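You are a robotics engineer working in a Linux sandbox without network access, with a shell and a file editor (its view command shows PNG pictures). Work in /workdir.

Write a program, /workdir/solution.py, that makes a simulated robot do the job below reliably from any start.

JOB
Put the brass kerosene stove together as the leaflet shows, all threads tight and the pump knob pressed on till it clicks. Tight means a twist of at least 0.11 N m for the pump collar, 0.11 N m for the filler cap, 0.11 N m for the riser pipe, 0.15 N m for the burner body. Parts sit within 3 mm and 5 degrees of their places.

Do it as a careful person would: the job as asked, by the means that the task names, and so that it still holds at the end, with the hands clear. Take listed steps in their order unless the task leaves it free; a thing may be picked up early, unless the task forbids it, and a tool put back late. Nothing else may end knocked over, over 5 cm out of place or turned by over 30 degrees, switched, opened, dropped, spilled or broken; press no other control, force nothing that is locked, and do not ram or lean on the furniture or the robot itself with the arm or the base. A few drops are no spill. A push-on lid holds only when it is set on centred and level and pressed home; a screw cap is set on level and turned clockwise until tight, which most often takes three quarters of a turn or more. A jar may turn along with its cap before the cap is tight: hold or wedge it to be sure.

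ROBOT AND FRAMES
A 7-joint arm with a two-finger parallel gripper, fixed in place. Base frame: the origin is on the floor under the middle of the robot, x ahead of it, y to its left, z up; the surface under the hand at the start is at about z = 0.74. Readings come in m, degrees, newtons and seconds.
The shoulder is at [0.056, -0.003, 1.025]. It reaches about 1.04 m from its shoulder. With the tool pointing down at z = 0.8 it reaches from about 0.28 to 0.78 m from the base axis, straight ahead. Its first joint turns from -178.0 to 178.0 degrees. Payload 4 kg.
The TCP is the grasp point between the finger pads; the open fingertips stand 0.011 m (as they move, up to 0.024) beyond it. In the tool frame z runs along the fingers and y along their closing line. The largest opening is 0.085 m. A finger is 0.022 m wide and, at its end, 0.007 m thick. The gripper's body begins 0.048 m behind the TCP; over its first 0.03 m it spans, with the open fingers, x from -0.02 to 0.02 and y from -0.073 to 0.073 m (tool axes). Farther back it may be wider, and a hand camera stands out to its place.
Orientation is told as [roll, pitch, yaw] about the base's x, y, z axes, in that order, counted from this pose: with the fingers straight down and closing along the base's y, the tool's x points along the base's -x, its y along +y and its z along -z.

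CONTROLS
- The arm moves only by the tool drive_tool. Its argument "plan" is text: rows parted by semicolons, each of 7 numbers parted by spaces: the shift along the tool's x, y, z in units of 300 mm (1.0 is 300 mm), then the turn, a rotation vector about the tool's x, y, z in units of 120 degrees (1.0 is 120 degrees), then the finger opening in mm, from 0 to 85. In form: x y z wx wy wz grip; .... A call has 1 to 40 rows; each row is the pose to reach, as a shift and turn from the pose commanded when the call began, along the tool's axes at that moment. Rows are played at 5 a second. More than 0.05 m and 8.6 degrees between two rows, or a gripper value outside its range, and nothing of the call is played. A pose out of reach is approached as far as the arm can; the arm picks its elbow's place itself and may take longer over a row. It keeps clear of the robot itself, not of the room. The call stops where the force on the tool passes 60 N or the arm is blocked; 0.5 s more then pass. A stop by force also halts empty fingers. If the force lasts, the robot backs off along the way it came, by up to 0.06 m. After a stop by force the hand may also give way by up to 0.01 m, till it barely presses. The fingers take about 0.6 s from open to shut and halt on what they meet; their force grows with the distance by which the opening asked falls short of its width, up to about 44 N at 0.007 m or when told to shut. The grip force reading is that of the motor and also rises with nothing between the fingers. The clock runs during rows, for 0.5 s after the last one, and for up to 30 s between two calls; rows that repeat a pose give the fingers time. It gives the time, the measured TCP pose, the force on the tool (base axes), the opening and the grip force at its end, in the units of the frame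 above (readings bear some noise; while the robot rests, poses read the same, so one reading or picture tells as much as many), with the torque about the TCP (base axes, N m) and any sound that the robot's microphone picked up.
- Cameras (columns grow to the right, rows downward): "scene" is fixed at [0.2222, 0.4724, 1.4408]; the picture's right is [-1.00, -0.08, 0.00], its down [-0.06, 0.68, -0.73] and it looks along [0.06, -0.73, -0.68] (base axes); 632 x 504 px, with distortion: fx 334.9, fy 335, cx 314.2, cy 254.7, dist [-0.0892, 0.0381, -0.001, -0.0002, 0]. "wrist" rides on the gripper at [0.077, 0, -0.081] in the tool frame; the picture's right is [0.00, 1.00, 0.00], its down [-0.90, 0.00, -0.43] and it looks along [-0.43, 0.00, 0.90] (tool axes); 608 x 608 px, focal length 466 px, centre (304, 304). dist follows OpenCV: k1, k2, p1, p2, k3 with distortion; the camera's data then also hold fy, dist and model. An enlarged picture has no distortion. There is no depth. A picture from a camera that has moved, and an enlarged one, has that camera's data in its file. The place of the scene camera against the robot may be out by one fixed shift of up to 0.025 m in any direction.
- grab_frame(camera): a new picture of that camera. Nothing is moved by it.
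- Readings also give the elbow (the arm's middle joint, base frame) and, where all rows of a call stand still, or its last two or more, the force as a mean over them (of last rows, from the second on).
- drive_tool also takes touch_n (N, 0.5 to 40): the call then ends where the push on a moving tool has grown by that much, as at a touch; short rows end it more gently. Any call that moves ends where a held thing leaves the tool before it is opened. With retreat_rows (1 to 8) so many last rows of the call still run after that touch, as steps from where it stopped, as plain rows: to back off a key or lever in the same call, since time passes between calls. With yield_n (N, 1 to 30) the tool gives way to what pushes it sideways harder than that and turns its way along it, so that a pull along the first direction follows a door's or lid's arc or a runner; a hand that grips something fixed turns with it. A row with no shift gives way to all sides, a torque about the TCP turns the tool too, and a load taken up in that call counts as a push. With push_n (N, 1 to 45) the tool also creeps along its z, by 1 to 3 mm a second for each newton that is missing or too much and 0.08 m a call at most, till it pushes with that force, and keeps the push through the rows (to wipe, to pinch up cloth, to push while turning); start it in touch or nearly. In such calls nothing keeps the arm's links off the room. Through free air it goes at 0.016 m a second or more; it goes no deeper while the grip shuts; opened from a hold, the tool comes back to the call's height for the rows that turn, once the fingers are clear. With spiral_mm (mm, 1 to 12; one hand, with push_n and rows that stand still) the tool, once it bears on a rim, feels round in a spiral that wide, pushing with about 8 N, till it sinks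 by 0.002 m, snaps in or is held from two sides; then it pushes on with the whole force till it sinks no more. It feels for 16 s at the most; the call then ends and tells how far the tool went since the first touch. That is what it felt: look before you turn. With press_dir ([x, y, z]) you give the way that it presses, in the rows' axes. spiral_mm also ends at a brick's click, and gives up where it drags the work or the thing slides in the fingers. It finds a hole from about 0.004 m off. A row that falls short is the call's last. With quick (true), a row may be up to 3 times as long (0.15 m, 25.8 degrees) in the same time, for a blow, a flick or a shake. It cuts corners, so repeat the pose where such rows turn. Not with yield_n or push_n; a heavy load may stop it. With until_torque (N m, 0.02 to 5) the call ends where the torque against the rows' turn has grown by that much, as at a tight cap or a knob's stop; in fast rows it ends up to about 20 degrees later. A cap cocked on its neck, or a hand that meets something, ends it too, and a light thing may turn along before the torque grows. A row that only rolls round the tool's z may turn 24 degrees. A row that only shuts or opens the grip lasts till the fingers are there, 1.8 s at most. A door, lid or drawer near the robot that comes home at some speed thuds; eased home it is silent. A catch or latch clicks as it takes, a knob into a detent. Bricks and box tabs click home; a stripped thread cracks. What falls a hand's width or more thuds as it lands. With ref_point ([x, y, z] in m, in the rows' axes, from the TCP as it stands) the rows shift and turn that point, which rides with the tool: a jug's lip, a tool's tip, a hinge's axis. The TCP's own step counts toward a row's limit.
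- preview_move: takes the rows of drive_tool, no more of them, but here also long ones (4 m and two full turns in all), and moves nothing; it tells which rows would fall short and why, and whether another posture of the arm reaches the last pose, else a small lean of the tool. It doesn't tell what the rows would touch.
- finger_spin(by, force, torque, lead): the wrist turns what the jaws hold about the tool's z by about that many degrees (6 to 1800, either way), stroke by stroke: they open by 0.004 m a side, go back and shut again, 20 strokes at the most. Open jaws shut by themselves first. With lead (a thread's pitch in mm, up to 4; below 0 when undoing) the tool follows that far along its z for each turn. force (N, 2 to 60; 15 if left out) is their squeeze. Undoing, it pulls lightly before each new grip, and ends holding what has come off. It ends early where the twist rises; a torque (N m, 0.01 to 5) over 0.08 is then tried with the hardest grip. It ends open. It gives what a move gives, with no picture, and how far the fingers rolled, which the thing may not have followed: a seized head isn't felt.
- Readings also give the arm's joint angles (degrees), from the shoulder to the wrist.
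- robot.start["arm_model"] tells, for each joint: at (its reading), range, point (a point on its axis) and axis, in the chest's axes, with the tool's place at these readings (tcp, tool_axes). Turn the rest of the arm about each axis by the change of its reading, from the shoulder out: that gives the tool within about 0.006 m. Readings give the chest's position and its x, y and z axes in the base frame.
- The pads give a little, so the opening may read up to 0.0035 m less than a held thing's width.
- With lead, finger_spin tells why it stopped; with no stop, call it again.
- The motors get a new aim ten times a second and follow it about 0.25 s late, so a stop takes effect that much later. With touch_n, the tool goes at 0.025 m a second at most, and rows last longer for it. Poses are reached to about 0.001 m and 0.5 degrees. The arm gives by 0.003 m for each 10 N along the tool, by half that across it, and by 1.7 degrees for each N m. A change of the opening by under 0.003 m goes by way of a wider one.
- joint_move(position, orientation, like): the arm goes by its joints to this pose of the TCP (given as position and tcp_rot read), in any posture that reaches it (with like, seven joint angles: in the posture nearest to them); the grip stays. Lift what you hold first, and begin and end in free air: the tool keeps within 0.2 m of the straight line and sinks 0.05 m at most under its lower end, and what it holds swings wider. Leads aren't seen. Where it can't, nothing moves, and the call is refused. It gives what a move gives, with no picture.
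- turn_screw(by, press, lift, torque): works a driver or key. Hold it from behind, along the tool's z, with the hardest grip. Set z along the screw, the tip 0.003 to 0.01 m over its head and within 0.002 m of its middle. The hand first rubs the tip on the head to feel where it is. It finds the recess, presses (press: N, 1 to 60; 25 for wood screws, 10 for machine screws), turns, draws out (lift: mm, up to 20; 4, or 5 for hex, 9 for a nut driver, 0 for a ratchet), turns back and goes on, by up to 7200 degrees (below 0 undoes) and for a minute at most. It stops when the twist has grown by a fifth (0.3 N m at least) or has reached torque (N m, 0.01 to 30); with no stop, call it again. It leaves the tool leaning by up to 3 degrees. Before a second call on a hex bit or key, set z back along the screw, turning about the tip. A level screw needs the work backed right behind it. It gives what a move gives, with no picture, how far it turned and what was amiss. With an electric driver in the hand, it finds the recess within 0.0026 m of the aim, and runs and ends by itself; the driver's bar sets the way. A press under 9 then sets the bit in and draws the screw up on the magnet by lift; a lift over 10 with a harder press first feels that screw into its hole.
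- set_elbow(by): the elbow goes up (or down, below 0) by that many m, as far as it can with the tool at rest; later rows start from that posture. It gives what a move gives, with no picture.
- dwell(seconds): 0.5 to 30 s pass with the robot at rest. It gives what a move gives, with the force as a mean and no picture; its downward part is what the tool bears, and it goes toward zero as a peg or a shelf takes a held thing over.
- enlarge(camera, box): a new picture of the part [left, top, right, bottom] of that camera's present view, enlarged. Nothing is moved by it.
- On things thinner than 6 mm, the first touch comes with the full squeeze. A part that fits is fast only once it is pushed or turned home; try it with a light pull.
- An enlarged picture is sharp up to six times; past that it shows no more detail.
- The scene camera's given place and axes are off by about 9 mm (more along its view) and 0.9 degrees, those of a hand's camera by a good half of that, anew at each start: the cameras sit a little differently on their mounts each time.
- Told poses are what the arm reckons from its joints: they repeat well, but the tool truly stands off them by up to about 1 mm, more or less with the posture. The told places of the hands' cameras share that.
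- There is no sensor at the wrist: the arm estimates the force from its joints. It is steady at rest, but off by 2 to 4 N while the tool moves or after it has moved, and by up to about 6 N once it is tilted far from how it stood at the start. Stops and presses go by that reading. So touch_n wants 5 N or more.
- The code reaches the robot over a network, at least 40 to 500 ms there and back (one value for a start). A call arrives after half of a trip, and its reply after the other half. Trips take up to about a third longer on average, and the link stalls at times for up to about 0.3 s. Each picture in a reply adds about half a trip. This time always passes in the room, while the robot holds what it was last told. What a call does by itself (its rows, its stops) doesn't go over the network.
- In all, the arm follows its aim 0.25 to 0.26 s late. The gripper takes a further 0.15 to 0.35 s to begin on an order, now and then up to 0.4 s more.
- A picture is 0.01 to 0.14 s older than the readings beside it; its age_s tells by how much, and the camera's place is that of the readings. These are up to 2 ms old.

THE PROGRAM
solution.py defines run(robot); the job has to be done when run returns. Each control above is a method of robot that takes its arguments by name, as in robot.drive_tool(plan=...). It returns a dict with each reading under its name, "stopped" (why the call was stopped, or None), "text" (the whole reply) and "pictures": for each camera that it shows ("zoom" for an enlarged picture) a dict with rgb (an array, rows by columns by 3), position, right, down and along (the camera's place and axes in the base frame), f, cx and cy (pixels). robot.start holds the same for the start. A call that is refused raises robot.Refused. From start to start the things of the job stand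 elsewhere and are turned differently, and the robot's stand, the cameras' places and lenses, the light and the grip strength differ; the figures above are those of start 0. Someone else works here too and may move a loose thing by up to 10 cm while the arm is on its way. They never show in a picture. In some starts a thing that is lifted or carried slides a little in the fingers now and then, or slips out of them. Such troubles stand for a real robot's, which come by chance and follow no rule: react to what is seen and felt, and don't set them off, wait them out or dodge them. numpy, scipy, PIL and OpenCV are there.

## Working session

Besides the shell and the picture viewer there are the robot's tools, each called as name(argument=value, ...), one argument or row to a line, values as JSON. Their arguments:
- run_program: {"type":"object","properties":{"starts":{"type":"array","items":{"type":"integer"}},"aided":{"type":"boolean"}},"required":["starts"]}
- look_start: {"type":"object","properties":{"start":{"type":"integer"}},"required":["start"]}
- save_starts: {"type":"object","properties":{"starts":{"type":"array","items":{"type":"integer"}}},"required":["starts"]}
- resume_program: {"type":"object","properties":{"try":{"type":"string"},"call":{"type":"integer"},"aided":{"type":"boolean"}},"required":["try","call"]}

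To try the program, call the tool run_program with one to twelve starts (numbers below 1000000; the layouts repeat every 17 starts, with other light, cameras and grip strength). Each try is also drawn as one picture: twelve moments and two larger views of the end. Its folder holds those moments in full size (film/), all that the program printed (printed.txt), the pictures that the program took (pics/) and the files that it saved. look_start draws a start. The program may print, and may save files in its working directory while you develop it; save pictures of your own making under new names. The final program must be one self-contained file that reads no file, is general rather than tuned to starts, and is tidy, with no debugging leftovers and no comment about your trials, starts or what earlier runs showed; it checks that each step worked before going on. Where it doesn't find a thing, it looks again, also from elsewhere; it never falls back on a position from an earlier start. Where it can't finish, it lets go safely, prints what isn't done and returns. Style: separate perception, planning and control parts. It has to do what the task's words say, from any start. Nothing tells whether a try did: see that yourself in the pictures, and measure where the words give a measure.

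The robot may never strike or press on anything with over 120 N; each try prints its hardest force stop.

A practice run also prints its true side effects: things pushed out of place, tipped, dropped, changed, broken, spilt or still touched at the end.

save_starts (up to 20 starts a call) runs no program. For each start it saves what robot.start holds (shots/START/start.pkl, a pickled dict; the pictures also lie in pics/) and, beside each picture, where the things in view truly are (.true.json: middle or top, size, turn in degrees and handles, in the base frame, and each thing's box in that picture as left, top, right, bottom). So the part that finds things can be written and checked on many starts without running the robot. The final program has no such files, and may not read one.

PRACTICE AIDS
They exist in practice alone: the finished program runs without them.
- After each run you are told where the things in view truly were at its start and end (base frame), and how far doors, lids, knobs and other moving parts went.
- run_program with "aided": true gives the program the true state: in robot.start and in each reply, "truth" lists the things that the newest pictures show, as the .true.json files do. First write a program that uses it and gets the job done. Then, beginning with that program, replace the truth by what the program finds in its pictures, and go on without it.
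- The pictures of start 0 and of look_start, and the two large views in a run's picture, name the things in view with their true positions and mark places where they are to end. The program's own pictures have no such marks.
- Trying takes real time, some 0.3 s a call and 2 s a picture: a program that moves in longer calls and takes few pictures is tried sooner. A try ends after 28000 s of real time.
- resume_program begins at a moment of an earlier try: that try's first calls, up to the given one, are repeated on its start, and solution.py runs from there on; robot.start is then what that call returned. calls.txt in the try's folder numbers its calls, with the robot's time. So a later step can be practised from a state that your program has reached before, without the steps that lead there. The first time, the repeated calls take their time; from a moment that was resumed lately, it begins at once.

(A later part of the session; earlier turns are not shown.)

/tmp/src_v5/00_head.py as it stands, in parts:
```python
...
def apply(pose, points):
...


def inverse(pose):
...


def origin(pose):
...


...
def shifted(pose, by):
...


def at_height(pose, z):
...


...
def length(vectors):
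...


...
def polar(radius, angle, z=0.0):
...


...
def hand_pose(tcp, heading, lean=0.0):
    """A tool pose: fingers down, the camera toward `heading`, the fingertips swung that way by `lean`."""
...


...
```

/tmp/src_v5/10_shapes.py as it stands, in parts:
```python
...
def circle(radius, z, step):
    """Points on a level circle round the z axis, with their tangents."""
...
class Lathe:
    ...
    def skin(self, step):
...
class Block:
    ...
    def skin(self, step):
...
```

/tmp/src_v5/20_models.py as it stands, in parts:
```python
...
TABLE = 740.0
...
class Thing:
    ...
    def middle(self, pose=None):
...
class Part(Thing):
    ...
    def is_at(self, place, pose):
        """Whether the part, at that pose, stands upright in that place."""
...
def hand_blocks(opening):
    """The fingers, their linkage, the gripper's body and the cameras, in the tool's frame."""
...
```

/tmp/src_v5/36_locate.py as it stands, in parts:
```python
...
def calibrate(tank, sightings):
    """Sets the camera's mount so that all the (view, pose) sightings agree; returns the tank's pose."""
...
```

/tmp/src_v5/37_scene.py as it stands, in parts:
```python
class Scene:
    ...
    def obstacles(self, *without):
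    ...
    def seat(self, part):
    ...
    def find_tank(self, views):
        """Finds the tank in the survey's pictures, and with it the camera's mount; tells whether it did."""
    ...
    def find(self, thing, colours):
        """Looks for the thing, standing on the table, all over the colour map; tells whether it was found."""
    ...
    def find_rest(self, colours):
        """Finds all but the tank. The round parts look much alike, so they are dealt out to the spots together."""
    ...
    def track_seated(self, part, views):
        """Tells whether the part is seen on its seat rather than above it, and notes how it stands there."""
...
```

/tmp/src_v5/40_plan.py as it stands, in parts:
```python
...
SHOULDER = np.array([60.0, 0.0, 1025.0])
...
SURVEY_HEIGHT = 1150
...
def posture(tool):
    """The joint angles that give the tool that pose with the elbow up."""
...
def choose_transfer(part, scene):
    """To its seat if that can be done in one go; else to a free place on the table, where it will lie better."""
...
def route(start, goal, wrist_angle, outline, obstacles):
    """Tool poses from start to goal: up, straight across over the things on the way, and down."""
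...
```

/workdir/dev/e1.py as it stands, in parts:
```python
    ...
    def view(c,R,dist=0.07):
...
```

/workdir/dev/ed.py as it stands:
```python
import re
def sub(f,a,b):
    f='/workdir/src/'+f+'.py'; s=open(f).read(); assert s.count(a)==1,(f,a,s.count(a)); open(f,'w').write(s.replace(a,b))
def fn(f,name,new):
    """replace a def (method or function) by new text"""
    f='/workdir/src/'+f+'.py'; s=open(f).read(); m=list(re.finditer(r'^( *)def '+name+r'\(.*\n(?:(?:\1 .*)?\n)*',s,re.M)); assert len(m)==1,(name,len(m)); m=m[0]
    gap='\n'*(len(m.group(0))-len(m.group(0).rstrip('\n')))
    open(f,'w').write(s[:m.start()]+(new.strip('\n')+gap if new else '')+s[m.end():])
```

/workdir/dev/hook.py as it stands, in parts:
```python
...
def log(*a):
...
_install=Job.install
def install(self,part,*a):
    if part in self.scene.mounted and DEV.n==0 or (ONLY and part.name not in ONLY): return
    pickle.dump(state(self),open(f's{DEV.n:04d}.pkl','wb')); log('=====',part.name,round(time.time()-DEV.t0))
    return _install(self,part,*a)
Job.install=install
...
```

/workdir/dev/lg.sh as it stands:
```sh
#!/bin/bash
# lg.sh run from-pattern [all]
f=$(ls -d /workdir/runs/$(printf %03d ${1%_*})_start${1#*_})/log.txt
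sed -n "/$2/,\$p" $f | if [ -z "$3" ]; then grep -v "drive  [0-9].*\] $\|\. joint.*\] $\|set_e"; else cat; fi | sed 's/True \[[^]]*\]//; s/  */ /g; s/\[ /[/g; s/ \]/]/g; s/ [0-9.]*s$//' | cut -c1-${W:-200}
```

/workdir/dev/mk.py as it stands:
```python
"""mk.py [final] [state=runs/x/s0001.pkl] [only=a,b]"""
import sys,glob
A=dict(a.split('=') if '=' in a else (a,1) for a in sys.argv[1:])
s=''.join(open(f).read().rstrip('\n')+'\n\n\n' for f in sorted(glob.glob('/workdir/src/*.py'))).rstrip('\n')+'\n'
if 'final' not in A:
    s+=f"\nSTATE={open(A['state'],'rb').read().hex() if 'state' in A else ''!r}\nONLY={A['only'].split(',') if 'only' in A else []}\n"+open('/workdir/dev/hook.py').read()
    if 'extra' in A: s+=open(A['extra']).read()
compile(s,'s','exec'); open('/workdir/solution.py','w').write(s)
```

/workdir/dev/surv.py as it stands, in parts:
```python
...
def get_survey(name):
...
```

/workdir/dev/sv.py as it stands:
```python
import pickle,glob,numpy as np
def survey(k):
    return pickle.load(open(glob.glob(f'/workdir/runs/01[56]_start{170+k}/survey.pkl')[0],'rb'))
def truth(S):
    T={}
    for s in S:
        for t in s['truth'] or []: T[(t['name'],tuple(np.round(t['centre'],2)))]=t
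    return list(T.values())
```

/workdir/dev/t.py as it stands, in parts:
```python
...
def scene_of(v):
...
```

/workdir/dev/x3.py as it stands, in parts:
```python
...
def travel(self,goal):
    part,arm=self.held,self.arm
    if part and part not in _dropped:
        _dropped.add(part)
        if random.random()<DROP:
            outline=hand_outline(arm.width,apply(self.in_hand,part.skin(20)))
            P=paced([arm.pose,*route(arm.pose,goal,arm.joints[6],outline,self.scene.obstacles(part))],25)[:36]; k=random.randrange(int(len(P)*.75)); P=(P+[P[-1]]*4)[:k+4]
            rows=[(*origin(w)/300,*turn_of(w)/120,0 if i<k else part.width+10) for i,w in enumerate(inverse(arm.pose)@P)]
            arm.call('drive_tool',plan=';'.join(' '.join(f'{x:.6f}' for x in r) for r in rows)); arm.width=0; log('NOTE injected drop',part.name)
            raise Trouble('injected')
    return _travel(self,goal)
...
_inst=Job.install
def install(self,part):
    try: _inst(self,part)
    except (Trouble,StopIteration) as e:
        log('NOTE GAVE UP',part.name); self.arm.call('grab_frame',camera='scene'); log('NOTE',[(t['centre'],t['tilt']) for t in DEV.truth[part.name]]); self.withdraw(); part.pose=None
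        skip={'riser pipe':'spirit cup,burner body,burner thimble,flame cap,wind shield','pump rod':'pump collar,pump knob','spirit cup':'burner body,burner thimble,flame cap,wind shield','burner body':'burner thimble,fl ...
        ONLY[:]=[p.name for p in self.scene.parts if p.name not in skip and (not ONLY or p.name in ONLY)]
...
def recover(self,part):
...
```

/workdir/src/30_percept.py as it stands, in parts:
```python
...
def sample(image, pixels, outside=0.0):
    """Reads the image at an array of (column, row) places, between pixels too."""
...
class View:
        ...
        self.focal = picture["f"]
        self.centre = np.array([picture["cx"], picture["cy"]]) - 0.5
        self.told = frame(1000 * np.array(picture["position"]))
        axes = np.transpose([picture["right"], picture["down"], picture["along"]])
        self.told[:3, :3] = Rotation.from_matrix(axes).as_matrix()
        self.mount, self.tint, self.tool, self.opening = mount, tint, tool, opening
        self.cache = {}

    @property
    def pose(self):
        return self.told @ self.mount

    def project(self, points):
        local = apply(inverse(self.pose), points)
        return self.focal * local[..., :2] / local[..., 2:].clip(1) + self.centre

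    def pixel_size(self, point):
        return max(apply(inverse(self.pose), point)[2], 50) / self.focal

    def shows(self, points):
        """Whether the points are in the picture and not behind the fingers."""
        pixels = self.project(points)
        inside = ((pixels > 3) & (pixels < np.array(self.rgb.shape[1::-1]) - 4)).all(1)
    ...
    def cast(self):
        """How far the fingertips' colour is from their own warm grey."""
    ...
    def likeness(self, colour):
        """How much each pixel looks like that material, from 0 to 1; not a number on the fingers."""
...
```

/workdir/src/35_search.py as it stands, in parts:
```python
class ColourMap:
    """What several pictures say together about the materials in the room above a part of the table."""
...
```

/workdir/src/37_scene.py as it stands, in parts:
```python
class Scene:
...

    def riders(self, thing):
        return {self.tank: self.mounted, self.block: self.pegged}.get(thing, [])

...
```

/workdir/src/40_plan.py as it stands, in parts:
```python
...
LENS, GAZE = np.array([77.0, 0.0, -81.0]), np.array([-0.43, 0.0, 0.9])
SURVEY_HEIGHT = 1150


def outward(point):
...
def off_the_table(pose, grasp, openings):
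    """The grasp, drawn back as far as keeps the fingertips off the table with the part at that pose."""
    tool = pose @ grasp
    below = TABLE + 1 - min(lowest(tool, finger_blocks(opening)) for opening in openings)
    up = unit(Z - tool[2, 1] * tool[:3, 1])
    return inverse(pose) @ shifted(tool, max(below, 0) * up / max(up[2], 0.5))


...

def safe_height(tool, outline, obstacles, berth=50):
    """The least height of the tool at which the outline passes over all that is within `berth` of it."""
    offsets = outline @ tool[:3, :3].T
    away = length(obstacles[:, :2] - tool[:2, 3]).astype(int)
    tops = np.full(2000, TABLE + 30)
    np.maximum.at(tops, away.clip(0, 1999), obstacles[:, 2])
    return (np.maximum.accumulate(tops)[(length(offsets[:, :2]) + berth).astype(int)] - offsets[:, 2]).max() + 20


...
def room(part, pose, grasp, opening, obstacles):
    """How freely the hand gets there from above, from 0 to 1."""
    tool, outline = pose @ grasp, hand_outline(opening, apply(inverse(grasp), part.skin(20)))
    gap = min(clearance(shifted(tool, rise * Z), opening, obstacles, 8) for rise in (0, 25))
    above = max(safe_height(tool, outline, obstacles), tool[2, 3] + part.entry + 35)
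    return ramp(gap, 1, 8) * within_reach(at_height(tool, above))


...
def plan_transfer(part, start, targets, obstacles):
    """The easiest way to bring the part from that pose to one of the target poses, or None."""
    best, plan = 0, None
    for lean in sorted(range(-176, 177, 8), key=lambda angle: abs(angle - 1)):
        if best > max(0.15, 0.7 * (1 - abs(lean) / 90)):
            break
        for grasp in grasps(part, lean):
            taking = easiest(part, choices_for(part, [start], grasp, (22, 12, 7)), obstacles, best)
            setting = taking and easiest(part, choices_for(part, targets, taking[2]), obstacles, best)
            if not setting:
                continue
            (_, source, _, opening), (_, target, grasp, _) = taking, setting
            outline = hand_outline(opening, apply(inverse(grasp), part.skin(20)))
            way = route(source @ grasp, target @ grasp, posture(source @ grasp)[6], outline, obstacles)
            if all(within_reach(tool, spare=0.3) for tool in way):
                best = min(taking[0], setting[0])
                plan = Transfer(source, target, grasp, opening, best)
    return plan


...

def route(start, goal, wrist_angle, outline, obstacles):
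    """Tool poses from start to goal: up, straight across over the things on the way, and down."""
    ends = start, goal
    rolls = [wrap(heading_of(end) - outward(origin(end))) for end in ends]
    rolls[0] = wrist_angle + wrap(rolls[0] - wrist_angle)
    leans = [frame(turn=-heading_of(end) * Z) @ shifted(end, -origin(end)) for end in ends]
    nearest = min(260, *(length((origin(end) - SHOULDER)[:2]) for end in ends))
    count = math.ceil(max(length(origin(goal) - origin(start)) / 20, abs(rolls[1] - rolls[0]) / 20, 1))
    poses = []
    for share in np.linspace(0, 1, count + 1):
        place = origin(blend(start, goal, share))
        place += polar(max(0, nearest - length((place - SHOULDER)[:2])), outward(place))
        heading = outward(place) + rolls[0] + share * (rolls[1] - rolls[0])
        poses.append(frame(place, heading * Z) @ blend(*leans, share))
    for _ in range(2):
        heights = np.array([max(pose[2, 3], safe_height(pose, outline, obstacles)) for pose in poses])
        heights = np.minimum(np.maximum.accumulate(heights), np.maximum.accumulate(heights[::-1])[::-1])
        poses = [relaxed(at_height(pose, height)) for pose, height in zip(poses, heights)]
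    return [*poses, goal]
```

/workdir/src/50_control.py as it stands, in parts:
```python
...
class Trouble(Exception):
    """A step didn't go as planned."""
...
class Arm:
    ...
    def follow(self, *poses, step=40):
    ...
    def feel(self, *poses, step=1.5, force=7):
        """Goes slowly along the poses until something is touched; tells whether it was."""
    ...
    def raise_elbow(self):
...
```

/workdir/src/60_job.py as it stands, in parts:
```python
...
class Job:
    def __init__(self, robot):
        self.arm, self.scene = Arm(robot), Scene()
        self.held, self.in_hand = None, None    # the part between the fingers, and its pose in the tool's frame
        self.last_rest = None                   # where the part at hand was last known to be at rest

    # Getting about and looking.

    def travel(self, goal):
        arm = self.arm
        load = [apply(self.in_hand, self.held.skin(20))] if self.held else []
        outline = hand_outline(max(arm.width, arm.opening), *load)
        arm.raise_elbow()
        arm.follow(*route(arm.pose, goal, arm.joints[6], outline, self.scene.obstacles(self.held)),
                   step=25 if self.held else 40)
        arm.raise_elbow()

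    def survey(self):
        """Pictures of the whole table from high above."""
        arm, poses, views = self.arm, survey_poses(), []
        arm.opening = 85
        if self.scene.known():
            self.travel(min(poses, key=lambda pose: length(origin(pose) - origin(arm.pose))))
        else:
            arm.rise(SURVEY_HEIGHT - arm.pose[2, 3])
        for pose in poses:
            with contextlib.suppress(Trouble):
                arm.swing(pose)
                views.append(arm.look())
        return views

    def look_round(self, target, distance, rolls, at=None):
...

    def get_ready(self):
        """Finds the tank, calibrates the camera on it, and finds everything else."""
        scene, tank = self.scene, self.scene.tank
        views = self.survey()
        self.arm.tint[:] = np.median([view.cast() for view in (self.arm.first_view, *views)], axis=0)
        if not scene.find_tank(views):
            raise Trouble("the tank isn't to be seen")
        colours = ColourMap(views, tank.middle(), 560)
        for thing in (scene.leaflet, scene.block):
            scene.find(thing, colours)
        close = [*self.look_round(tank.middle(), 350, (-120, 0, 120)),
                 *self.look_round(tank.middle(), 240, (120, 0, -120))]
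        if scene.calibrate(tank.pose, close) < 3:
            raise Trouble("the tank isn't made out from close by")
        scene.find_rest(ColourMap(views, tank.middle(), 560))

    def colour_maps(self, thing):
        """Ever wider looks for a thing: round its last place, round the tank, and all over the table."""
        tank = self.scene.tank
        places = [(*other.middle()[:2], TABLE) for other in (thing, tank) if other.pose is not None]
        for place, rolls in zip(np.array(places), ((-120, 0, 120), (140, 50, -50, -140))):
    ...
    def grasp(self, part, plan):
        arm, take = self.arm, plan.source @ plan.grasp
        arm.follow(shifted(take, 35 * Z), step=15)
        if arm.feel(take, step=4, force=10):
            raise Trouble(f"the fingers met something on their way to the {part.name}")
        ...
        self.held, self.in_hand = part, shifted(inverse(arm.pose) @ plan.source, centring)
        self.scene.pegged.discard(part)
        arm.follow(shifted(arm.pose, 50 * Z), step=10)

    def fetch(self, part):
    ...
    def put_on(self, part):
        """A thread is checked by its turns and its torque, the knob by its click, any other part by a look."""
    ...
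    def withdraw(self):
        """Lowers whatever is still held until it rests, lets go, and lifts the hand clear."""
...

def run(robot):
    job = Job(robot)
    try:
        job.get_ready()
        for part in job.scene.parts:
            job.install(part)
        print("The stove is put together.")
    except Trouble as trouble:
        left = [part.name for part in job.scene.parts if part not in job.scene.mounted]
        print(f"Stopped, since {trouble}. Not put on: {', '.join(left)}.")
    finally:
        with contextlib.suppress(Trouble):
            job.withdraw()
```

```bash
cd /workdir && grep -c "find leaflet" runs/029_start*/log.txt; cat > /tmp/e.py <<'EOF'
exec(open('/workdir/dev/ed.py').read())
fn('40_plan','hand_outline','''
def hand_outline(opening):
    return np.concatenate([block.corners for block in hand_blocks(opening)])


def load_outline(part, grasp):
    return apply(inverse(grasp), part.skin(20))
''')
fn('40_plan','safe_height','''
def safe_height(tool, opening, load, obstacles, berth=50):
    """The least height of the tool at which the hand and its load pass over all that is within `berth` of them."""
    level = shifted(tool, -origin(tool))
    offsets = np.concatenate([*(apply(level, block.corners) for block in hand_blocks(opening)),
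                              apply(level, load) - SLIDE * Z])
    away = length(obstacles[:, :2] - tool[:2, 3]).astype(int)
    tops = np.full(2000, TABLE + 30)
    np.maximum.at(tops, away.clip(0, 1999), obstacles[:, 2])
    return (np.maximum.accumulate(tops)[(length(offsets[:, :2]) + berth).astype(int)] - offsets[:, 2]).max() + 20
''')
fn('40_plan','hand_outline','')
sub('40_plan','SURVEY_HEIGHT = 1150\n','SURVEY_HEIGHT = 1150\nSLIDE = 25    # how far a carried part may sink in the fingers unnoticed\n')
sub('40_plan','''    tool, outline = pose @ grasp, hand_outline(opening, apply(inverse(grasp), part.skin(20)))
''','''    tool = pose @ grasp
''')
sub('40_plan','''    above = max(safe_height(tool, outline, obstacles), tool[2, 3] + part.entry + 35)
''','''    above = max(safe_height(tool, opening, load_outline(part, grasp), obstacles) - SLIDE, tool[2, 3] + part.entry + 35)
''')
sub('40_plan','''            outline = hand_outline(opening, apply(inverse(grasp), part.skin(20)))
            way = route(source @ grasp, target @ grasp, posture(source @ grasp)[6], outline, obstacles)
''','''            take, put = source @ grasp, target @ grasp
            way = route(take, put, posture(take)[6], opening, load_outline(part, grasp), obstacles)
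''')
sub('40_plan','def route(start, goal, wrist_angle, outline, obstacles):','def route(start, goal, wrist_angle, opening, load, obstacles):')
sub('40_plan','safe_height(pose, outline, obstacles)','safe_height(pose, opening, load, obstacles)')
fn('60_job','travel','''
    def travel(self, goal):
        arm, part = self.arm, self.held
        arm.raise_elbow()
        load = load_outline(part, inverse(self.in_hand)) if part else np.zeros((0, 3))
        way = route(arm.pose, goal, arm.joints[6], max(arm.width, arm.opening), load, self.scene.obstacles(part))
        if part:
            arm.follow(*way[:-1], step=25)
            if arm.feel(goal, step=8, force=15):
                raise Trouble(f"the {part.name} met something on its way down")
        else:
            arm.follow(*way)
        arm.raise_elbow()
''')
sub('60_job','''        self.scene.pegged.discard(part)
        arm.follow(shifted(arm.pose, 50 * Z), step=10)
''','''        lift = 50 + SLIDE * (part in self.scene.pegged)
        self.scene.pegged.discard(part)
        arm.follow(shifted(arm.pose, lift * Z), step=10)
''')
fn('60_job','install','''
    def review(self):
        """Looks whether the loose parts on top of the stove still sit right, and puts back any that don't."""
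        scene = self.scene
        if exposed := scene.exposed():
            views = self.look_round(apply(scene.tank.pose, 150 * Z), 280, (-70, 70))
            for part in exposed:
                if views and not scene.track_seated(part, views):
                    scene.mounted.remove(part)
                    self.install(part, astray=True)

    def install(self, part, astray=False):
        self.last_rest = part.pose
        for _ in range(8):
            try:
                if astray:
                    self.recover(part)
                    self.review()
                if not astray or part.fastened or not part.is_at(self.scene.seat(part), part.pose):
                    self.put_on(part)
                self.scene.mounted.append(part)
                return
            except Trouble as trouble:
                print(f"Trouble with the {part.name}: {trouble}.")
                astray = True
        raise Trouble(f"the {part.name} couldn't be put on")
''')
sub('37_scene','''    def riders(self, thing):''','''    def exposed(self):
        """The parts that sit loosely on the stove, with no later one over them."""
        mounted = [part for part in self.parts if part in self.mounted]
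        return [part for part in {tuple(part.seat[:2]): part for part in mounted}.values() if not part.fastened]

    def riders(self, thing):''')
s=open('/workdir/dev/hook.py').read()
s=s.replace("def install(self,part,*a):\n","def install(self,part,**a):\n    if a: log('NOTE reinstall',part.name); return _install(self,part,**a)\n").replace("return _install(self,part,*a)","return _install(self,part)")
open('/workdir/dev/hook.py','w').write(s)
s=open('/workdir/dev/x3.py').read()
s=s.replace("            outline=hand_outline(arm.width,apply(self.in_hand,part.skin(20)))\n","").replace("arm.joints[6],outline,","arm.joints[6],arm.width,apply(self.in_hand,part.skin(20)),").replace("def install(self,part):\n","def install(self,part,**a):\n    if a: return _inst(self,part,**a)\n")
open('/workdir/dev/x3.py','w').write(s)
EOF
python3 /tmp/e.py; export OMP_NUM_THREADS=1; (timeout 500 python3 dev/p1.py 0 1 2 3 4 5 6 7 8 & timeout 500 python3 dev/p1.py 9 10 11 12 13 14 15 16; wait)
```

```text
runs/029_start40/log.txt:2
runs/029_start44/log.txt:2
runs/029_start46/log.txt:2
runs/029_start48/log.txt:2
runs/029_start49/log.txt:0
runs/029_start50/log.txt:2
0 tank r 269  bthi:L8,c84/4 2
9 tank r 320  bthi:L0,c12/4 wshi:L16,c13/13 3
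1 tank r 492  bthi:L0,c68/4 prin:L24,c99/26 2
10 tank r 451  bthi:L0,c49/4 sleg:L8,c9/40 prin:L8,c99/19 3
2 tank r 514  bbod:L16,c54/9 bthi:L0,c70/4 pkno:L16,c99/11 prin:L24,c85/26 3
11 tank r 408  bthi:L8,c64/4 fcap:L8,c28/8 pkno:L8,c21/8 3
3 tank r 447  bthi:L0,c43/4 pkno:L8,c51/11 2
12 tank r 506  bbod:L16,c99/9 bthi:L0,c46/4 fcap:L8,c21/8 prin:L32,c99/18 3
4 tank r 541  bthi:L24,c30/4 prin:L8,c83/22 2
13 tank r 655  bthi:L0,c38/4 sleg:L8,c9/34 sleg:L16,c10/40 sleg:L16,c99/41 3
5 tank r 513  bthi:L0,c16/4 prin:L32,c61/18 3
14 tank r 479  fcap:L8,c47/10 scup:L8,c27/10 bthi:L0,c98/4 prin:L32,c99/28 3
6 tank r 439  bthi:L8,c25/4 prin:L16,c99/18 2
15 tank r 445  bthi:L0,c93/4 pkno:L8,c71/8 prin:L8,c99/22 3
7 tank r 467  bthi:L8,c87/4 prin:L8,c99/22 2
16 tank r 494  bthi:L0,c99/4 prin:L16,c99/18 2
8 tank r 387  bthi:L0,c60/4 prin:L16,c99/18 2
```

```bash
cd /workdir && cat > /tmp/e.py <<'EOF'
exec(open('/workdir/dev/ed.py').read())
fn('37_scene','exposed','''
    def exposed(self):
        """The parts that sit loosely on the stove, with no later one over them."""
        def covered(part):
            later = [other for other in self.parts[self.parts.index(part) + 1:] if other.pose is not None]
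            return any(length((other.middle() - part.middle())[:2]) < 25 for other in later)

        return [part for part in self.mounted if not (part.fastened or covered(part))]
''')
fn('40_plan','survey_poses','''
def survey_poses(aside):
    """Poses high above the table, all turned about the shoulder by the angle `aside`."""
    rounds = ((380, 25, np.arange(-60, 93, 38)), (580, 35, np.arange(85, -56, -28)))
    return [at_height(hand_pose(SHOULDER + polar(radius, angle), angle, lean), SURVEY_HEIGHT)
            for radius, lean, angles in rounds for angle in angles + aside]
''')
sub('60_job','''        """Pictures of the whole table from high above."""
        arm, poses, views = self.arm, survey_poses(), []
''','''        """Pictures of the whole table from high above, from other places than the time before."""
        arm, poses, views = self.arm, survey_poses(next(self.survey_turns)), []
''')
sub('60_job','''known to be at rest
''','''known to be at rest
        self.survey_turns = itertools.cycle((0, -12, 8))
''')
fn('60_job','get_ready','''
    def get_ready(self):
        """Finds the tank, calibrates the camera on it, and finds everything else."""
        arm, scene, tank = self.arm, self.scene, self.scene.tank
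        views = []
        for _ in range(3):
            views += self.survey()
            arm.tint[:] = np.median([view.cast() for view in (arm.first_view, *views)], axis=0)
            if scene.find_tank(views):
                colours = ColourMap(views, tank.middle(), 560)
                if all([scene.find(scene.leaflet, colours), scene.find(scene.block, colours)]):
                    break
        if tank.pose is None:
            raise Trouble("the tank isn't to be seen")
        close = [*self.look_round(tank.middle(), 350, (-120, 0, 120)),
                 *self.look_round(tank.middle(), 240, (120, 0, -120))]
        if scene.calibrate(tank.pose, close) < 3:
            raise Trouble("the tank isn't made out from close by")
        scene.find_rest(ColourMap(views, tank.middle(), 560))
''')
fn('60_job','run','''
def run(robot):
    job = Job(robot)
    try:
        job.get_ready()
        for part in job.scene.parts:
            job.install(part)
    except Trouble as trouble:
        print(f"Stopped, since {trouble}.")
    finally:
        with contextlib.suppress(Trouble):
            job.withdraw()
        left = [part.name for part in job.scene.parts if part not in job.scene.mounted]
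        print(f"Not put on: {', '.join(left)}." if left else "The stove is put together.")
''')
EOF
python3 /tmp/e.py
cat > dev/x4.py <<'EOF'

_inst=Job.install
def install(self,part,**a):
    _inst(self,part,**a)
    if not a and not part.fastened: self.review()
Job.install=install
EOF
python3 dev/mk.py extra=dev/x4.py
```

```text
(no output)
```

run_program(
  starts=[46,49,64,53],
  aided=true,
)

```text
start 46: the program ran to its end; ended at 1051 s after 357 calls; force stops 0; side effects: none; picture: runs/031_start46/film.png
truly, at the start (base frame, m): stove tank middle [0.483, -0.287, 0.803], turned 0.0 degrees; pump rod middle [0.51, -0.079, 0.79], turned -124.0 degrees; spirit cup middle [0.315, -0.258, 0.747], turned 90.0 degrees; burner thimble middle [0.327, -0.48, 0.748], turned -106.0 degrees; flame cap middle [0.295, -0.107, 0.752], turned 61.0 degrees; wind shield middle [0.391, -0.065, 0.765], turned 126.0 degrees; stove leg middle [0.536, -0.041, 0.835], turned -124.0 degrees; stove leg middle [0.561, -0.004, 0.835], turned -124.0 degrees; stove leg middle [0.586, 0.033, 0.835], turned -124.0 degrees; pan ring middle [0.612, -0.599, 0.75], turned -117.0 degrees; filler cap middle [0.381, -0.422, 0.75], turned 115.0 degrees; riser pipe middle [0.485, -0.116, 0.809], turned -124.0 degrees; pump collar middle [0.547, -0.433, 0.748], turned 125.0 degrees; burner body middle [0.402, -0.682, 0.761], turned 9.0 degrees; pump knob middle [0.42, -0.506, 0.753], turned -46.0 degrees; peg block middle [0.536, -0.041, 0.764], turned 56.0 degrees
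truly, at the end (base frame, m): stove tank middle [0.483, -0.288, 0.803], turned 0.0 degrees; spirit cup middle [0.484, -0.276, 0.867], turned 108.0 degrees; flame cap middle [0.483, -0.277, 0.908], turned 51.0 degrees; wind shield middle [0.483, -0.277, 0.895], turned 106.0 degrees; stove leg middle [0.483, -0.37, 0.851], turned -160.0 degrees; stove leg middle [0.565, -0.229, 0.851], turned -140.0 degrees; stove leg middle [0.402, -0.229, 0.851], turned -161.0 degrees; pan ring middle [0.476, -0.271, 0.937], turned -120.0 degrees; filler cap middle [0.433, -0.305, 0.826], turned 127.0 degrees; riser pipe middle [0.483, -0.276, 0.844], turned -149.0 degrees; pump collar middle [0.534, -0.305, 0.863], turned 136.0 degrees; burner body middle [0.483, -0.276, 0.885], turned 14.0 degrees; pump knob middle [0.534, -0.306, 0.9], turned -25.0 degrees; leaflet middle [0.765, -0.217, 0.873], turned -98.0 degrees; peg block middle [0.536, -0.041, 0.764], turned 56.0 degrees
The stove is put together.

start 49: the program ran to its end; ended at 1591 s after 689 calls; force stops 0; side effects: stove filler on the floor; picture: runs/031_start49/film.png
truly, at the start (base frame, m): stove tank middle [0.457, 0.2, 0.803], turned 25.0 degrees; pump rod middle [0.369, 0.429, 0.79], turned -47.0 degrees; spirit cup middle [0.517, 0.391, 0.747], turned -172.0 degrees; burner thimble middle [0.64, 0.03, 0.748], turned 49.0 degrees; flame cap middle [0.424, 0.51, 0.752], turned 107.0 degrees; wind shield middle [0.242, 0.288, 0.765], turned -43.0 degrees; stove leg middle [0.338, 0.462, 0.835], turned -47.0 degrees; stove leg middle [0.307, 0.495, 0.835], turned -47.0 degrees; stove leg middle [0.276, 0.528, 0.835], turned -47.0 degrees; pan ring middle [0.828, 0.121, 0.75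], turned -111.0 degrees; filler cap middle [0.705, -0.123, 0.75], turned -83.0 degrees; riser pipe middle [0.4, 0.397, 0.809], turned -47.0 degrees; pump collar middle [0.553, 0.0, 0.748], turned 25.0 degrees; burner body middle [0.562, -0.072, 0.761], turned 138.0 degrees; pump knob middle [0.78, -0.07, 0.753], turned -100.0 degrees
truly, at the end (base frame, m): stove tank middle [0.457, 0.2, 0.803], turned 25.0 degrees; pump rod middle [0.369, 0.429, 0.79], turned -47.0 degrees; spirit cup middle [0.517, 0.391, 0.747], turned -172.0 degrees; burner thimble middle [0.64, 0.03, 0.748], turned 49.0 degrees; flame cap middle [0.424, 0.51, 0.752], turned 107.0 degrees; wind shield middle [0.242, 0.288, 0.765], turned -43.0 degrees; stove leg middle [0.338, 0.462, 0.835], turned -47.0 degrees; stove leg middle [0.307, 0.495, 0.835], turned -47.0 degrees; stove leg middle [0.276, 0.528, 0.835], turned -47.0 degrees; pan ring middle [0.828, 0.121, 0.75], turned -111.0 degrees; riser pipe middle [0.4, 0.397, 0.809], turned -47.0 degrees; pump collar middle [0.553, 0.0, 0.748], turned 25.0 degrees; burner body middle [0.562, -0.072, 0.761], turned 138.0 degrees; pump knob middle [0.78, -0.07, 0.753], turned -100.0 degrees; leaflet middle [0.639, 0.512, 0.873], turned -49.0 degrees; peg block middle [0.338, 0.462, 0.764], turned 133.0 degrees
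Trouble with the filler cap: it slipped from the fingers.
Trouble with the filler cap: the filler cap isn't to be seen.
Trouble with the filler cap: the filler cap isn't to be seen.
Trouble with the filler cap: the filler cap isn't to be seen.
Trouble with the filler cap: the filler cap isn't to be seen.
Trouble with the filler cap: the filler cap isn't to be seen.
Trouble with the filler cap: the filler cap isn't to be seen.
Trouble with the filler cap: the filler cap isn't to be seen.
Stopped, since the filler cap couldn't be put on.
Not put on: filler cap, riser pipe, pump rod, pump collar, spirit cup, burner body, burner thimble, flame cap, wind shield, pump knob, stove leg, stove leg, stove leg, pan ring.

start 64: the program ran to its end; ended at 999 s after 359 calls; force stops 0; side effects: none; picture: runs/031_start64/film.png
truly, at the start (base frame, m): stove tank middle [0.555, 0.426, 0.803], turned -139.0 degrees; pump rod middle [0.368, 0.53, 0.79], turned -53.0 degrees; spirit cup middle [0.586, 0.236, 0.747], turned 16.0 degrees; burner thimble middle [0.494, 0.26, 0.748], turned 56.0 degrees; flame cap middle [0.461, 0.579, 0.752], turned -4.0 degrees; wind shield middle [0.351, 0.37, 0.765], turned 68.0 degrees; stove leg middle [0.341, 0.566, 0.835], turned -53.0 degrees; stove leg middle [0.314, 0.602, 0.835], turned -53.0 degrees; stove leg middle [0.287, 0.638, 0.835], turned -53.0 degrees; pan ring middle [0.788, 0.193, 0.75], turned -38.0 degrees; filler cap middle [0.686, 0.297, 0.75], turned 41.0 degrees; riser pipe middle [0.395, 0.494, 0.809], turned -53.0 degrees; pump collar middle [0.422, 0.319, 0.748], turned 31.0 degrees; burner body middle [0.627, 0.025, 0.761], turned 92.0 degrees; pump knob middle [0.558, 0.083, 0.753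], turned 66.0 degrees; peg block middle [0.341, 0.566, 0.764], turned 127.0 degrees
truly, at the end (base frame, m): stove tank middle [0.555, 0.426, 0.803], turned -139.0 degrees; pump rod middle [0.505, 0.406, 0.853], turned -102.0 degrees; spirit cup middle [0.563, 0.417, 0.867], turned 38.0 degrees; flame cap middle [0.563, 0.417, 0.908], turned -24.0 degrees; wind shield middle [0.563, 0.417, 0.895], turned 59.0 degrees; stove leg middle [0.5, 0.488, 0.851], turned -69.0 degrees; stove leg middle [0.532, 0.328, 0.851], turned -89.0 degrees; stove leg middle [0.654, 0.435, 0.851], turned -79.0 degrees; pan ring middle [0.56, 0.407, 0.937], turned -19.0 degrees; filler cap middle [0.581, 0.472, 0.826], turned 51.0 degrees; pump collar middle [0.505, 0.406, 0.863], turned 62.0 degrees; burner body middle [0.562, 0.417, 0.885], turned 116.0 degrees; pump knob middle [0.504, 0.406, 0.9], turned 97.0 degrees; leaflet middle [0.608, 0.685, 0.873], turned -47.0 degrees; peg block middle [0.341, 0.566, 0.764], turned 127.0 degrees
The stove is put together.

start 53: the program ran to its end; ended at 1148 s after 358 calls; force stops 0; side effects: none; picture: runs/031_start53/film.png
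truly, at the start (base frame, m): stove tank middle [0.564, 0.142, 0.803], turned 99.0 degrees; pump rod middle [0.443, 0.35, 0.79], turned -39.0 degrees; spirit cup middle [0.737, -0.129, 0.747], turned -131.0 degrees; burner thimble middle [0.72, -0.024, 0.748], turned -58.0 degrees; flame cap middle [0.34, 0.212, 0.752], turned 168.0 degrees; wind shield middle [0.415, 0.53, 0.765], turned -35.0 degrees; stove leg middle [0.408, 0.378, 0.835], turned -39.0 degrees; stove leg middle [0.373, 0.406, 0.835], turned -39.0 degrees; stove leg middle [0.338, 0.434, 0.835], turned -39.0 degrees; pan ring middle [0.882, 0.023, 0.75], turned -59.0 degrees; filler cap middle [0.664, -0.07, 0.75], turned 12.0 degrees; riser pipe middle [0.478, 0.321, 0.809], turned -39.0 degrees; pump collar middle [0.39, 0.26, 0.748], turned 92.0 degrees; burner body middle [0.799, 0.176, 0.761], turned -48.0 degrees; pump knob middle [0.794, -0.225, 0.753], turned 142.0 degrees
truly, at the end (base frame, m): stove tank middle [0.564, 0.142, 0.803], turned 99.0 degrees; spirit cup middle [0.553, 0.141, 0.867], turned -98.0 degrees; flame cap middle [0.553, 0.141, 0.908], turned 146.0 degrees; wind shield middle [0.553, 0.141, 0.895], turned -76.0 degrees; stove leg middle [0.645, 0.155, 0.851], turned -71.0 degrees; stove leg middle [0.494, 0.214, 0.851], turned -61.0 degrees; stove leg middle [0.518, 0.053, 0.851], turned -92.0 degrees; pan ring middle [0.55, 0.131, 0.937], turned -22.0 degrees; filler cap middle [0.589, 0.095, 0.826], turned 31.0 degrees; riser pipe middle [0.553, 0.141, 0.844], turned -38.0 degrees; pump collar middle [0.574, 0.195, 0.863], turned 71.0 degrees; burner body middle [0.553, 0.141, 0.885], turned -58.0 degrees; pump knob middle [0.574, 0.195, 0.9], turned -149.0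 degrees; peg block middle [0.408, 0.378, 0.764], turned 141.0 degrees; leaflet middle [0.702, 0.504, 0.873], turned -53.0 degrees
The stove is put together.
```

```bash
cd /workdir; python3 dev/ev.py 31_46 31_64 31_53 | cut -c1-170; python3 dev/ev.py 31_49 | cut -c1-170 | head -8; W=200 dev/lg.sh 31_49 "===== filler" all | head -24; grep -h "track_seated" runs/031_start{46,64,53}/log.txt | grep ',' | sed 's/.*track_seated \(.*\) \(True\|False\).* sup \([0-9.]*\).*/\1 \2 \3/' | sort | tr '\n' ';'
```

```text
## 031_start46 rolled [930, 143, 930, 136, 910, 180, 930, 143]
  137 < held spirit cup d [-0.1 0.7 -5.3] sup 0.57 err [-0.2 0.9 -1.3] tilt 0.4/1
## 031_start53 rolled [920, 170, 920, 143, 910, 180, 920, 143]
  2 ! the robot refused joint_move: it found no way there; nothing moved
  162 burner body spiral [-0.0006, -0.0003, -0.0001]', 'stopped in row 5: it sank and
## 031_start64 rolled [880, 193, 890, 180, 900, 193, 890, 194]
## 031_start49 rolled []
  2 ! the robot refused joint_move: it found no way there; nothing moved
  38 TRUE MOVE filler cap [0.705, -0.123, 0.75] [0.687, -0.181, 0.75] yaw -83.0 -89.0 tilt 0
  39 TRUE MOVE filler cap [0.687, -0.181, 0.75] [0.681, -0.202, 0.751] yaw -89.0 -91.0 tilt 2
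  40 TRUE MOVE filler cap [0.681, -0.202, 0.751] [0.677, -0.216, 0.75] yaw -91.0 -92.0 tilt 0
  40 <  filler cap False [705.1 -122.2 740.] d [0. 0. 0.] sup 0.00 err [28.1 93.8 -0.2] tilt 0.0/0
  54 < make_out filler cap 0.84 [677. -216. 750.] err [0.2 0.1 -0.2] tilt 0.0/0 [50, 52, 54]
  62 TRUE MOVE filler cap [0.677, -0.216, 0.75] [0.562, -0.326, 0.159] yaw -92.0 108.0 tilt 92
37 ===== filler cap 72
37 > put_on filler cap
37 > fetch filler cap
37 > approach filler cap
38 TRUE MOVE filler cap [0.705, -0.123, 0.75] [0.687, -0.181, 0.75] yaw -83.0 -89.0 tilt 0
38 . drive 77.7 [704. -122.6 815.4] [0. -0.2 170.] F [0. 0.1 1.3] w 51.9 j [8. 4.] 
39 TRUE MOVE filler cap [0.687, -0.181, 0.75] [0.681, -0.202, 0.751] yaw -89.0 -91.0 tilt 2
40 TRUE MOVE filler cap [0.681, -0.202, 0.751] [0.677, -0.216, 0.75] yaw -91.0 -92.0 tilt 0
40 < track filler cap False [705.1 -122.2 740.] d [0. 0. 0.] sup 0.00 v[39, 40] err [28.1 93.8 -0.2] tilt 0.0/0
40 > search filler cap
40 > search_part filler cap
40 > colour_maps filler cap
40 > look_round 
41 . drive 82.2 [642.4 -194. 1018.] [0.1 -0.2 49.] F [-0.1 0.8 1.] w 51.9 j [33. -101.] 
42 . drive 83.5 [643.3 -193.7 1018.5] [0. -0.2 49.1] F [-0.4 0.3 1.2] w 85.0 j [33. -102.] 
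44 . drive 87.7 [698.5 -121.4 1035.] [0.4 20. 169.2] F [0.6 0.6 0.7] w 85.0 j [9. 4.] 
46 . drive 91.8 [674. -32.5 1018.9] [-0.1 0.4 -70.4] F [0. -0.4 1.2] w 85.0 j [-16. 108.] 
47 > look_closely filler cap
47 > look_round 
48 . drive 101.0 [672. -202.3 928.4] [-0.3 0.2 127.] F [0.1 1.4 3.1] w 85.0 j [18. -28.] 
49 . drive 103.0 [670.8 -249.6 902.9] [0.2 0. 80.8] F [-0.7 1.1 1.5] w 85.0 j [26. -68.] 
51 . drive 105.9 [709.8 -227.1 902.] [0.3 0.2 160.9] F [-0.8 -0.4 2.9] w 85.0 j [12. 3.] 
53 . drive 108.9 [694.8 -185.3 902.1] [-0.1 -0.2 -119.4] F [-0.9 -2.5 0.8] w 85.0 j [-1. 76.] 
54 < make_out filler cap 0.84 [677. -216. 750.] err [0.2 0.1 -0.2] tilt 0.0/0 [50, 52, 54]
burner thimble True 0.69;burner thimble True 0.75;burner thimble True 0.80;flame cap True 0.74;flame cap True 0.77;flame cap True 0.82;pan ring True 0.72;pan ring True 0.76;pan ring True 0.77;pump rod True 0.56;pump rod True 0.63;pump rod True 0.66;spirit cup True 0.71;spirit cup True 0.76;spirit cup True 0.88;stove leg True 0.44;stove leg True 0.44;stove leg True 0.44;stove leg True 0.46;stove leg True 0.47;stove leg True 0.47;stove leg True 0.49;stove leg True 0.52;stove leg True 0.52;stove leg True 0.54;stove leg True 0.54;stove leg True 0.54;stove leg True 0.54;stove leg True 0.55;stove leg True 0.55;stove leg True 0.56;stove leg True 0.57;stove leg True 0.57;stove leg True 0.58;stove leg True 0.59;stove leg True 0.60;stove leg True 0.60;stove leg True 0.62;stove leg True 0.65;stove leg True 0.66;stove leg True 0.67;stove leg True 0.71;wind shield True 0.77;wind shield True 0.78;wind shield True 0.78;wind shield True 0.78;wind shield True 0.82;wind shield True 0.82;wind shield True 0.82;wind shield True 0.82;wind shield True 0.83;wind shield True 0.83;wind shield True 0.84;wind shield True 0.84;
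```

```bash
cd /workdir && W=220 dev/lg.sh 31_49 "^55 " all | head -18; cat > /tmp/e2.py <<'EOF'
exec(open('/workdir/dev/t.py').read()); exec(open('/workdir/dev/surv.py').read())
def top(V,c,R=450,z=TABLE):
    s=np.arange(-R,R,1.5); P=np.dstack([*np.meshgrid(c[0]-s,c[1]-s,indexing='ij'),np.full((len(s),)*2,z)])
    A=np.array([np.where(np.isnan(sample(v.likeness('red'),v.project(P),np.nan))[...,None],np.nan,sample(v.rgb.astype(np.float32),v.project(P),np.nan)) for v in V])
    return np.nan_to_num(np.nanmedian(A,0)).astype(np.uint8)[:,:,::-1].copy(),lambda p:(int((c[1]-p[1]+R)/1.5),int((c[0]-p[0]+R)/1.5))
V,p,TR=get_survey('31_49'); im,px=top(V,origin(p)+(100,-100,0))
v=load('31_49',57); sc=scene_of(v); t=sc.parts[0]; pl=choose_transfer(t,sc); a,b=pl.source@pl.grasp,pl.target@pl.grasp
R=route(shifted(a,50*Z),shifted(b,45*Z),4,30,load_outline(t,pl.grasp),sc.obstacles(t))
for q in R: cv2.circle(im,px(origin(q)),3,(0,255,0),-1)
print([int((q@inverse(pl.grasp))[2,3]-740) for q in R]); cv2.imwrite('view/a.png',im)
EOF
python3 -W ignore /tmp/e2.py
```

```text
55 . drive 117.4 [676.5 -215.4 816.8] [-0.3 0. 164.1] F [-1.1 -0.3 1.5] w 52.3 j [15. 11.] 
57 < track filler cap d [0. -0. 0.] sup 0.86 v[56, 57] err [0.2 0.1 -0.2] tilt 0.0/0
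57 > grasp filler cap
58 . drive 119.1 [678. -216.5 800.8] [-0.3 0.1 164.2] F [0. -0.4 3.4] w 51.9 j [15. 11.] 
59 . drive {'touch_n': 10} 121.4 [676.9 -216.3 766.] [0.2 0.2 164.2] F [0.9 0. 1.9] w 51.9 j [14. 11.] 
60 . drive 122.4 [677.1 -216.4 766.5] [0.2 0.2 164.2] F [0.2 -0.4 1.1] w 51.9 j [14. 11.] 
61 . drive 123.6 [677.1 -216.4 766.4] [0.2 0.2 164.2] F [-0.6 -1.1 1.3] w 30.0 j [14. 11.] 
62 TRUE MOVE filler cap [0.677, -0.216, 0.75] [0.562, -0.326, 0.159] yaw -92.0 108.0 tilt 92
62 . drive 125.4 [677.3 -216. 816.7] [0.4 -0.1 164.2] F [-1.7 -0.3 0.7] w 0.0 j [15. 10.] ['heard: thud']
62 > insert filler cap
62 > aim filler cap
63 TRUE MOVE filler cap [0.562, -0.326, 0.159] [0.271, 0.036, 0.072] yaw 108.0 144.0 tilt 88
63 . drive 126.2 [677.5 -216.1 817.1] [0.4 0. 164.2] F [-1.4 -0.3 0.5] w 0.0 j [15. 10.] ['heard: thud', 'stopped in row 1: the held thing left the tool']
63 TROUBLE in aim it slipped from the fingers
63 > recover filler cap
63 > release 
64 TRUE MOVE filler cap [0.271, 0.036, 0.072] [0.401, 0.23, 0.011] yaw 144.0 118.0 tilt 176
64 . drive 127.5 [677.4 -216. 816.6] [0.4 -0.1 164.2] F [0.7 -0.3 1.9] w 42.1 j [15. 10.] ['heard: thud, thud']
[75, 75, 75, 75, 75, 75, 88, 88, 88, 88, 88, 88, 88, 88, 91, 94, 97, 105, 105, 109, 131, 131, 131, 131, 131, 121]
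```

View /workdir/view/a.png

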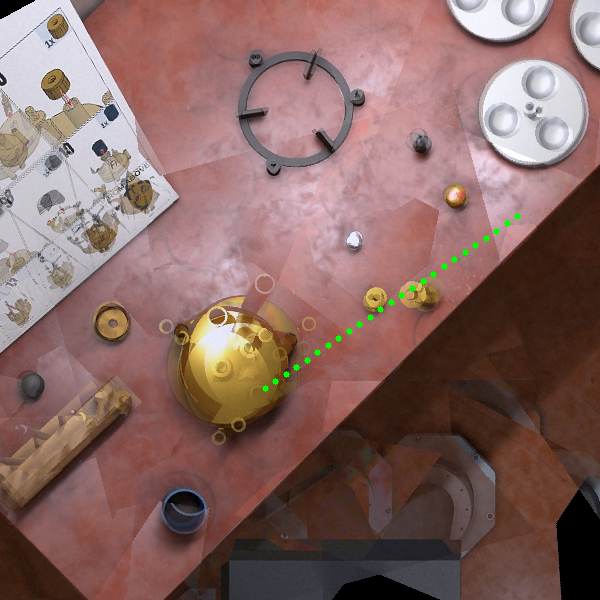

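```bash
cd /workdir && for f in $(grep -l "left the tool" runs/0*/log.txt); do echo "# $f"; grep -B1 -A14 "\. drive.*left the tool" $f | grep "TRUE\|\. drive.*left the tool" | sed 's/  */ /g; s/F \[.*//; s/yaw.*tilt/tilt/' | cut -c1-130; done; grep -h "TRUE MOVE" runs/0{17,18,19,20,21,22,23,24,25,29}*/log.txt | wc -l; W=250 dev/lg.sh 29_49 "===== filler" all | head -14
```

```text
# runs/025_start13/log.txt
107 TRUE MOVE pump collar [0.422, 0.318, 0.748] [0.427, 0.315, 0.748] tilt 0
107 . drive 377.4 [422.2 318.6 817.2] [ -0.1 -0.2 -169.9] 
239 TRUE MOVE pump knob [0.558, 0.083, 0.804] [0.52, 0.256, 0.753] tilt 0
239 . drive 804.2 [504.8 339.5 957.1] [ -0.3 0.2 -143.4] 
# runs/025_start4/log.txt
176 TRUE MOVE burner thimble [0.892, 0.041, 0.797] [0.69, 0.356, 0.748] tilt 180
176 . drive 665.8 [653.1 159.2 918.5] [ 0.4 24.3 -161.2] 
228 . drive {'touch_n': 7} 847.4 [707.3 -63.4 793.5] [ 0.1 8.2 171. ] 
# runs/026_start10/log.txt
48 TRUE MOVE filler cap [0.542, 0.402, 0.75] [0.531, 0.424, 0.75] tilt 0
48 . drive 92.7 [542.2 403.2 816.1] [ 0. -0.1 -140. ] 
204 TRUE MOVE flame cap [0.149, 0.439, 0.802] [0.118, 0.375, 0.752] tilt 180
204 . drive 334.9 [241. 374.5 873. ] [ 0. 0.2 -115.2] 
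# runs/026_start11/log.txt
352 . drive 590.5 [ 614.5 -409.8 820.3] [ 0.1 -0.1 86.5] 
# runs/026_start7/log.txt
81 . drive 141.4 [563.6 -0.8 889.6] [ 0.1 0.1 137.4] 
# runs/028_start21/log.txt
516 . drive 1856.9 [581.6 497.7 800.7] [-10.3 5.6 139.4] 
# runs/028_start26/log.txt
326 TRUE MOVE spirit cup [0.389, -0.372, 0.747] [0.383, -0.366, 0.747] tilt 180
326 . drive 1006.0 [ 389.8 -372.6 811.6] [ 0.6 -1.9 133. ] 
525 . drive 1609.5 [ 389.1 -370.9 812.4] [ 2. -2. 95.8] 
808 TRUE MOVE pan ring [0.575, -0.494, 0.8] [0.507, -0.427, 0.75] tilt 0
808 . drive 2290.5 [ 448.9 -419.4 942.6] [ 0.5 0.4 -174.5] 
# runs/029_start44/log.txt
219 TRUE MOVE pump knob [0.64, 0.052, 0.804] [0.544, 0.119, 0.753] tilt 0
219 . drive 819.4 [477.8 166.5 930.4] [ -0.2 0.6 -164.6] 
# runs/029_start46/log.txt
248 . drive 817.1 [ 391. -341.2 1047.9] [ -4.8 -34.7 -144.9] 
296 . drive 954.2 [ 300.2 -393. 816.7] [ -0.4 -41.9 -20.1] 
# runs/031_start49/log.txt
63 TRUE MOVE filler cap [0.562, -0.326, 0.159] [0.271, 0.036, 0.072] tilt 88
63 . drive 126.2 [ 677.5 -216.1 817.1] [ 0.4 0. 164.2] 
64 TRUE MOVE filler cap [0.271, 0.036, 0.072] [0.401, 0.23, 0.011] tilt 176
15
36 ===== filler cap 82
36 > put_on filler cap
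36 > fetch filler cap
36 > approach filler cap
37 . drive 75.9 [706. -122. 815.9] [0.2 -0.1 170.3] F [-1.3 -0.7 1.8] w 52.3 j [8. 4.] 
39 < track filler cap d [-0.3 0.2 0.] sup 0.88 v[38, 39] err [0.1 1. -0.2] tilt 0.0/0
39 > grasp filler cap
40 . drive 77.4 [705.3 -121.8 802.] [-0.3 0. 169.7] F [-0.6 -0.3 1.9] w 52.3 j [7. 4.] 
41 . drive {'touch_n': 10} 79.8 [704.6 -121.4 765.9] [0. 0. 170.] F [-1.9 -1. 3.6] w 51.9 j [7. 4.] 
42 . drive 80.8 [704.7 -121.5 766.4] [0. 0. 170.] F [-1.6 -0.1 2.4] w 51.9 j [7. 4.] 
43 . drive 81.7 [705.8 -122.4 766.2] [0. 0. 170.] F [-1.3 0.7 2.7] w 52.3 j [7. 5.] 
44 . drive 82.7 [705. -122.5 766.6] [0. 0. 170.] F [-0.6 -0.2 2.2] w 52.3 j [7. 5.] 
45 . drive 84.6 [705.1 -122.5 766.6] [0. 0. 170.] F [-0.7 1.7 2.1] w 29.6 j [7. 5.] 
46 . drive 86.4 [705.1 -121.6 816.3] [0. 0. 170.] F [-0.9 -0.1 -0.3] w 29.6 j [7. 4.] 
```

```bash
cd /workdir && cat > /tmp/e.py <<'EOF'
exec(open('/workdir/dev/ed.py').read())
sub('40_plan','SLIDE = 25    # how far a carried part may sink in the fingers unnoticed\n','')
fn('40_plan','load_outline','')
fn('40_plan','safe_height','''
def safe_height(tool, opening, part, grasp, obstacles, berth=50):
    """The least height of the tool at which the hand, and the part if it holds one, pass over all within `berth`."""
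    level = shifted(tool, -origin(tool))
    offsets = apply(level, np.concatenate([block.corners for block in hand_blocks(opening)]))
    if part:
        offsets = np.concatenate([offsets, apply(level @ inverse(grasp), part.skin(20)) - part.sag * Z])
    away = length(obstacles[:, :2] - tool[:2, 3]).astype(int)
    tops = np.full(2000, TABLE + 30)
    np.maximum.at(tops, away.clip(0, 1999), obstacles[:, 2])
    return (np.maximum.accumulate(tops)[(length(offsets[:, :2]) + berth).astype(int)] - offsets[:, 2]).max() + 20
''')
sub('40_plan','safe_height(tool, opening, load_outline(part, grasp), obstacles) - SLIDE,','safe_height(tool, opening, part, grasp, obstacles) - part.sag,')
sub('40_plan','opening, load_outline(part, grasp), obstacles)','opening, part, grasp, obstacles)')
sub('40_plan','wrist_angle, opening, load, obstacles):','wrist_angle, opening, part, grasp, obstacles):')
sub('40_plan','''        heights = np.array([max(pose[2, 3], safe_height(pose, opening, load, obstacles)) for pose in poses])''','''        heights = np.array([max(pose[2, 3], safe_height(pose, opening, part, grasp, obstacles)) for pose in poses])''')
sub('20_models','''    @property
    def large(self):''','''    @property
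    def sag(self):
        """The extra room that it needs below it when carried, since a long part can slide far in the fingers."""
        return float(np.clip(self.extent - 25, 0, 25))

    @property
    def large(self):''')
sub('60_job','''        load = load_outline(part, inverse(self.in_hand)) if part else np.zeros((0, 3))
        way = route(arm.pose, goal, arm.joints[6], max(arm.width, arm.opening), load, self.scene.obstacles(part))
''','''        way = route(arm.pose, goal, arm.joints[6], max(arm.width, arm.opening), part, inverse(self.in_hand),
                    self.scene.obstacles(part))
''')
sub('60_job','''        lift = 50 + SLIDE * (part in self.scene.pegged)
        self.scene.pegged.discard(part)
        arm.follow(shifted(arm.pose, lift * Z), step=10)
''','''        lift = 50 + part.sag * (part in self.scene.pegged)
        self.scene.pegged.discard(part)
        arm.follow(shifted(arm.pose, lift * Z), step=10)
''')
sub('60_job','''        self.held, self.in_hand = None, None    # the part between the fingers, and its pose in the tool's frame
        self.last_rest = None                   # where''','''        self.held, self.in_hand = None, np.eye(4)    # the part between the fingers, and its pose in the tool's frame
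        self.last_rest = None                        # where''')
s=open('/workdir/dev/x3.py').read()
s=s.replace("arm.width,apply(self.in_hand,part.skin(20)),","arm.width,part,inverse(self.in_hand),")
open('/workdir/dev/x3.py','w').write(s)
EOF
python3 /tmp/e.py; timeout 100 python3 dev/p1.py 0 13; python3 dev/mk.py extra=dev/x3.py
```

```text
0 tank r 269  bthi:L8,c84/4 3
13 tank r 655  bthi:L0,c38/4 fcap:L8,c28/8 sleg:L8,c9/34 sleg:L16,c10/40 sleg:L16,c99/41 3
```

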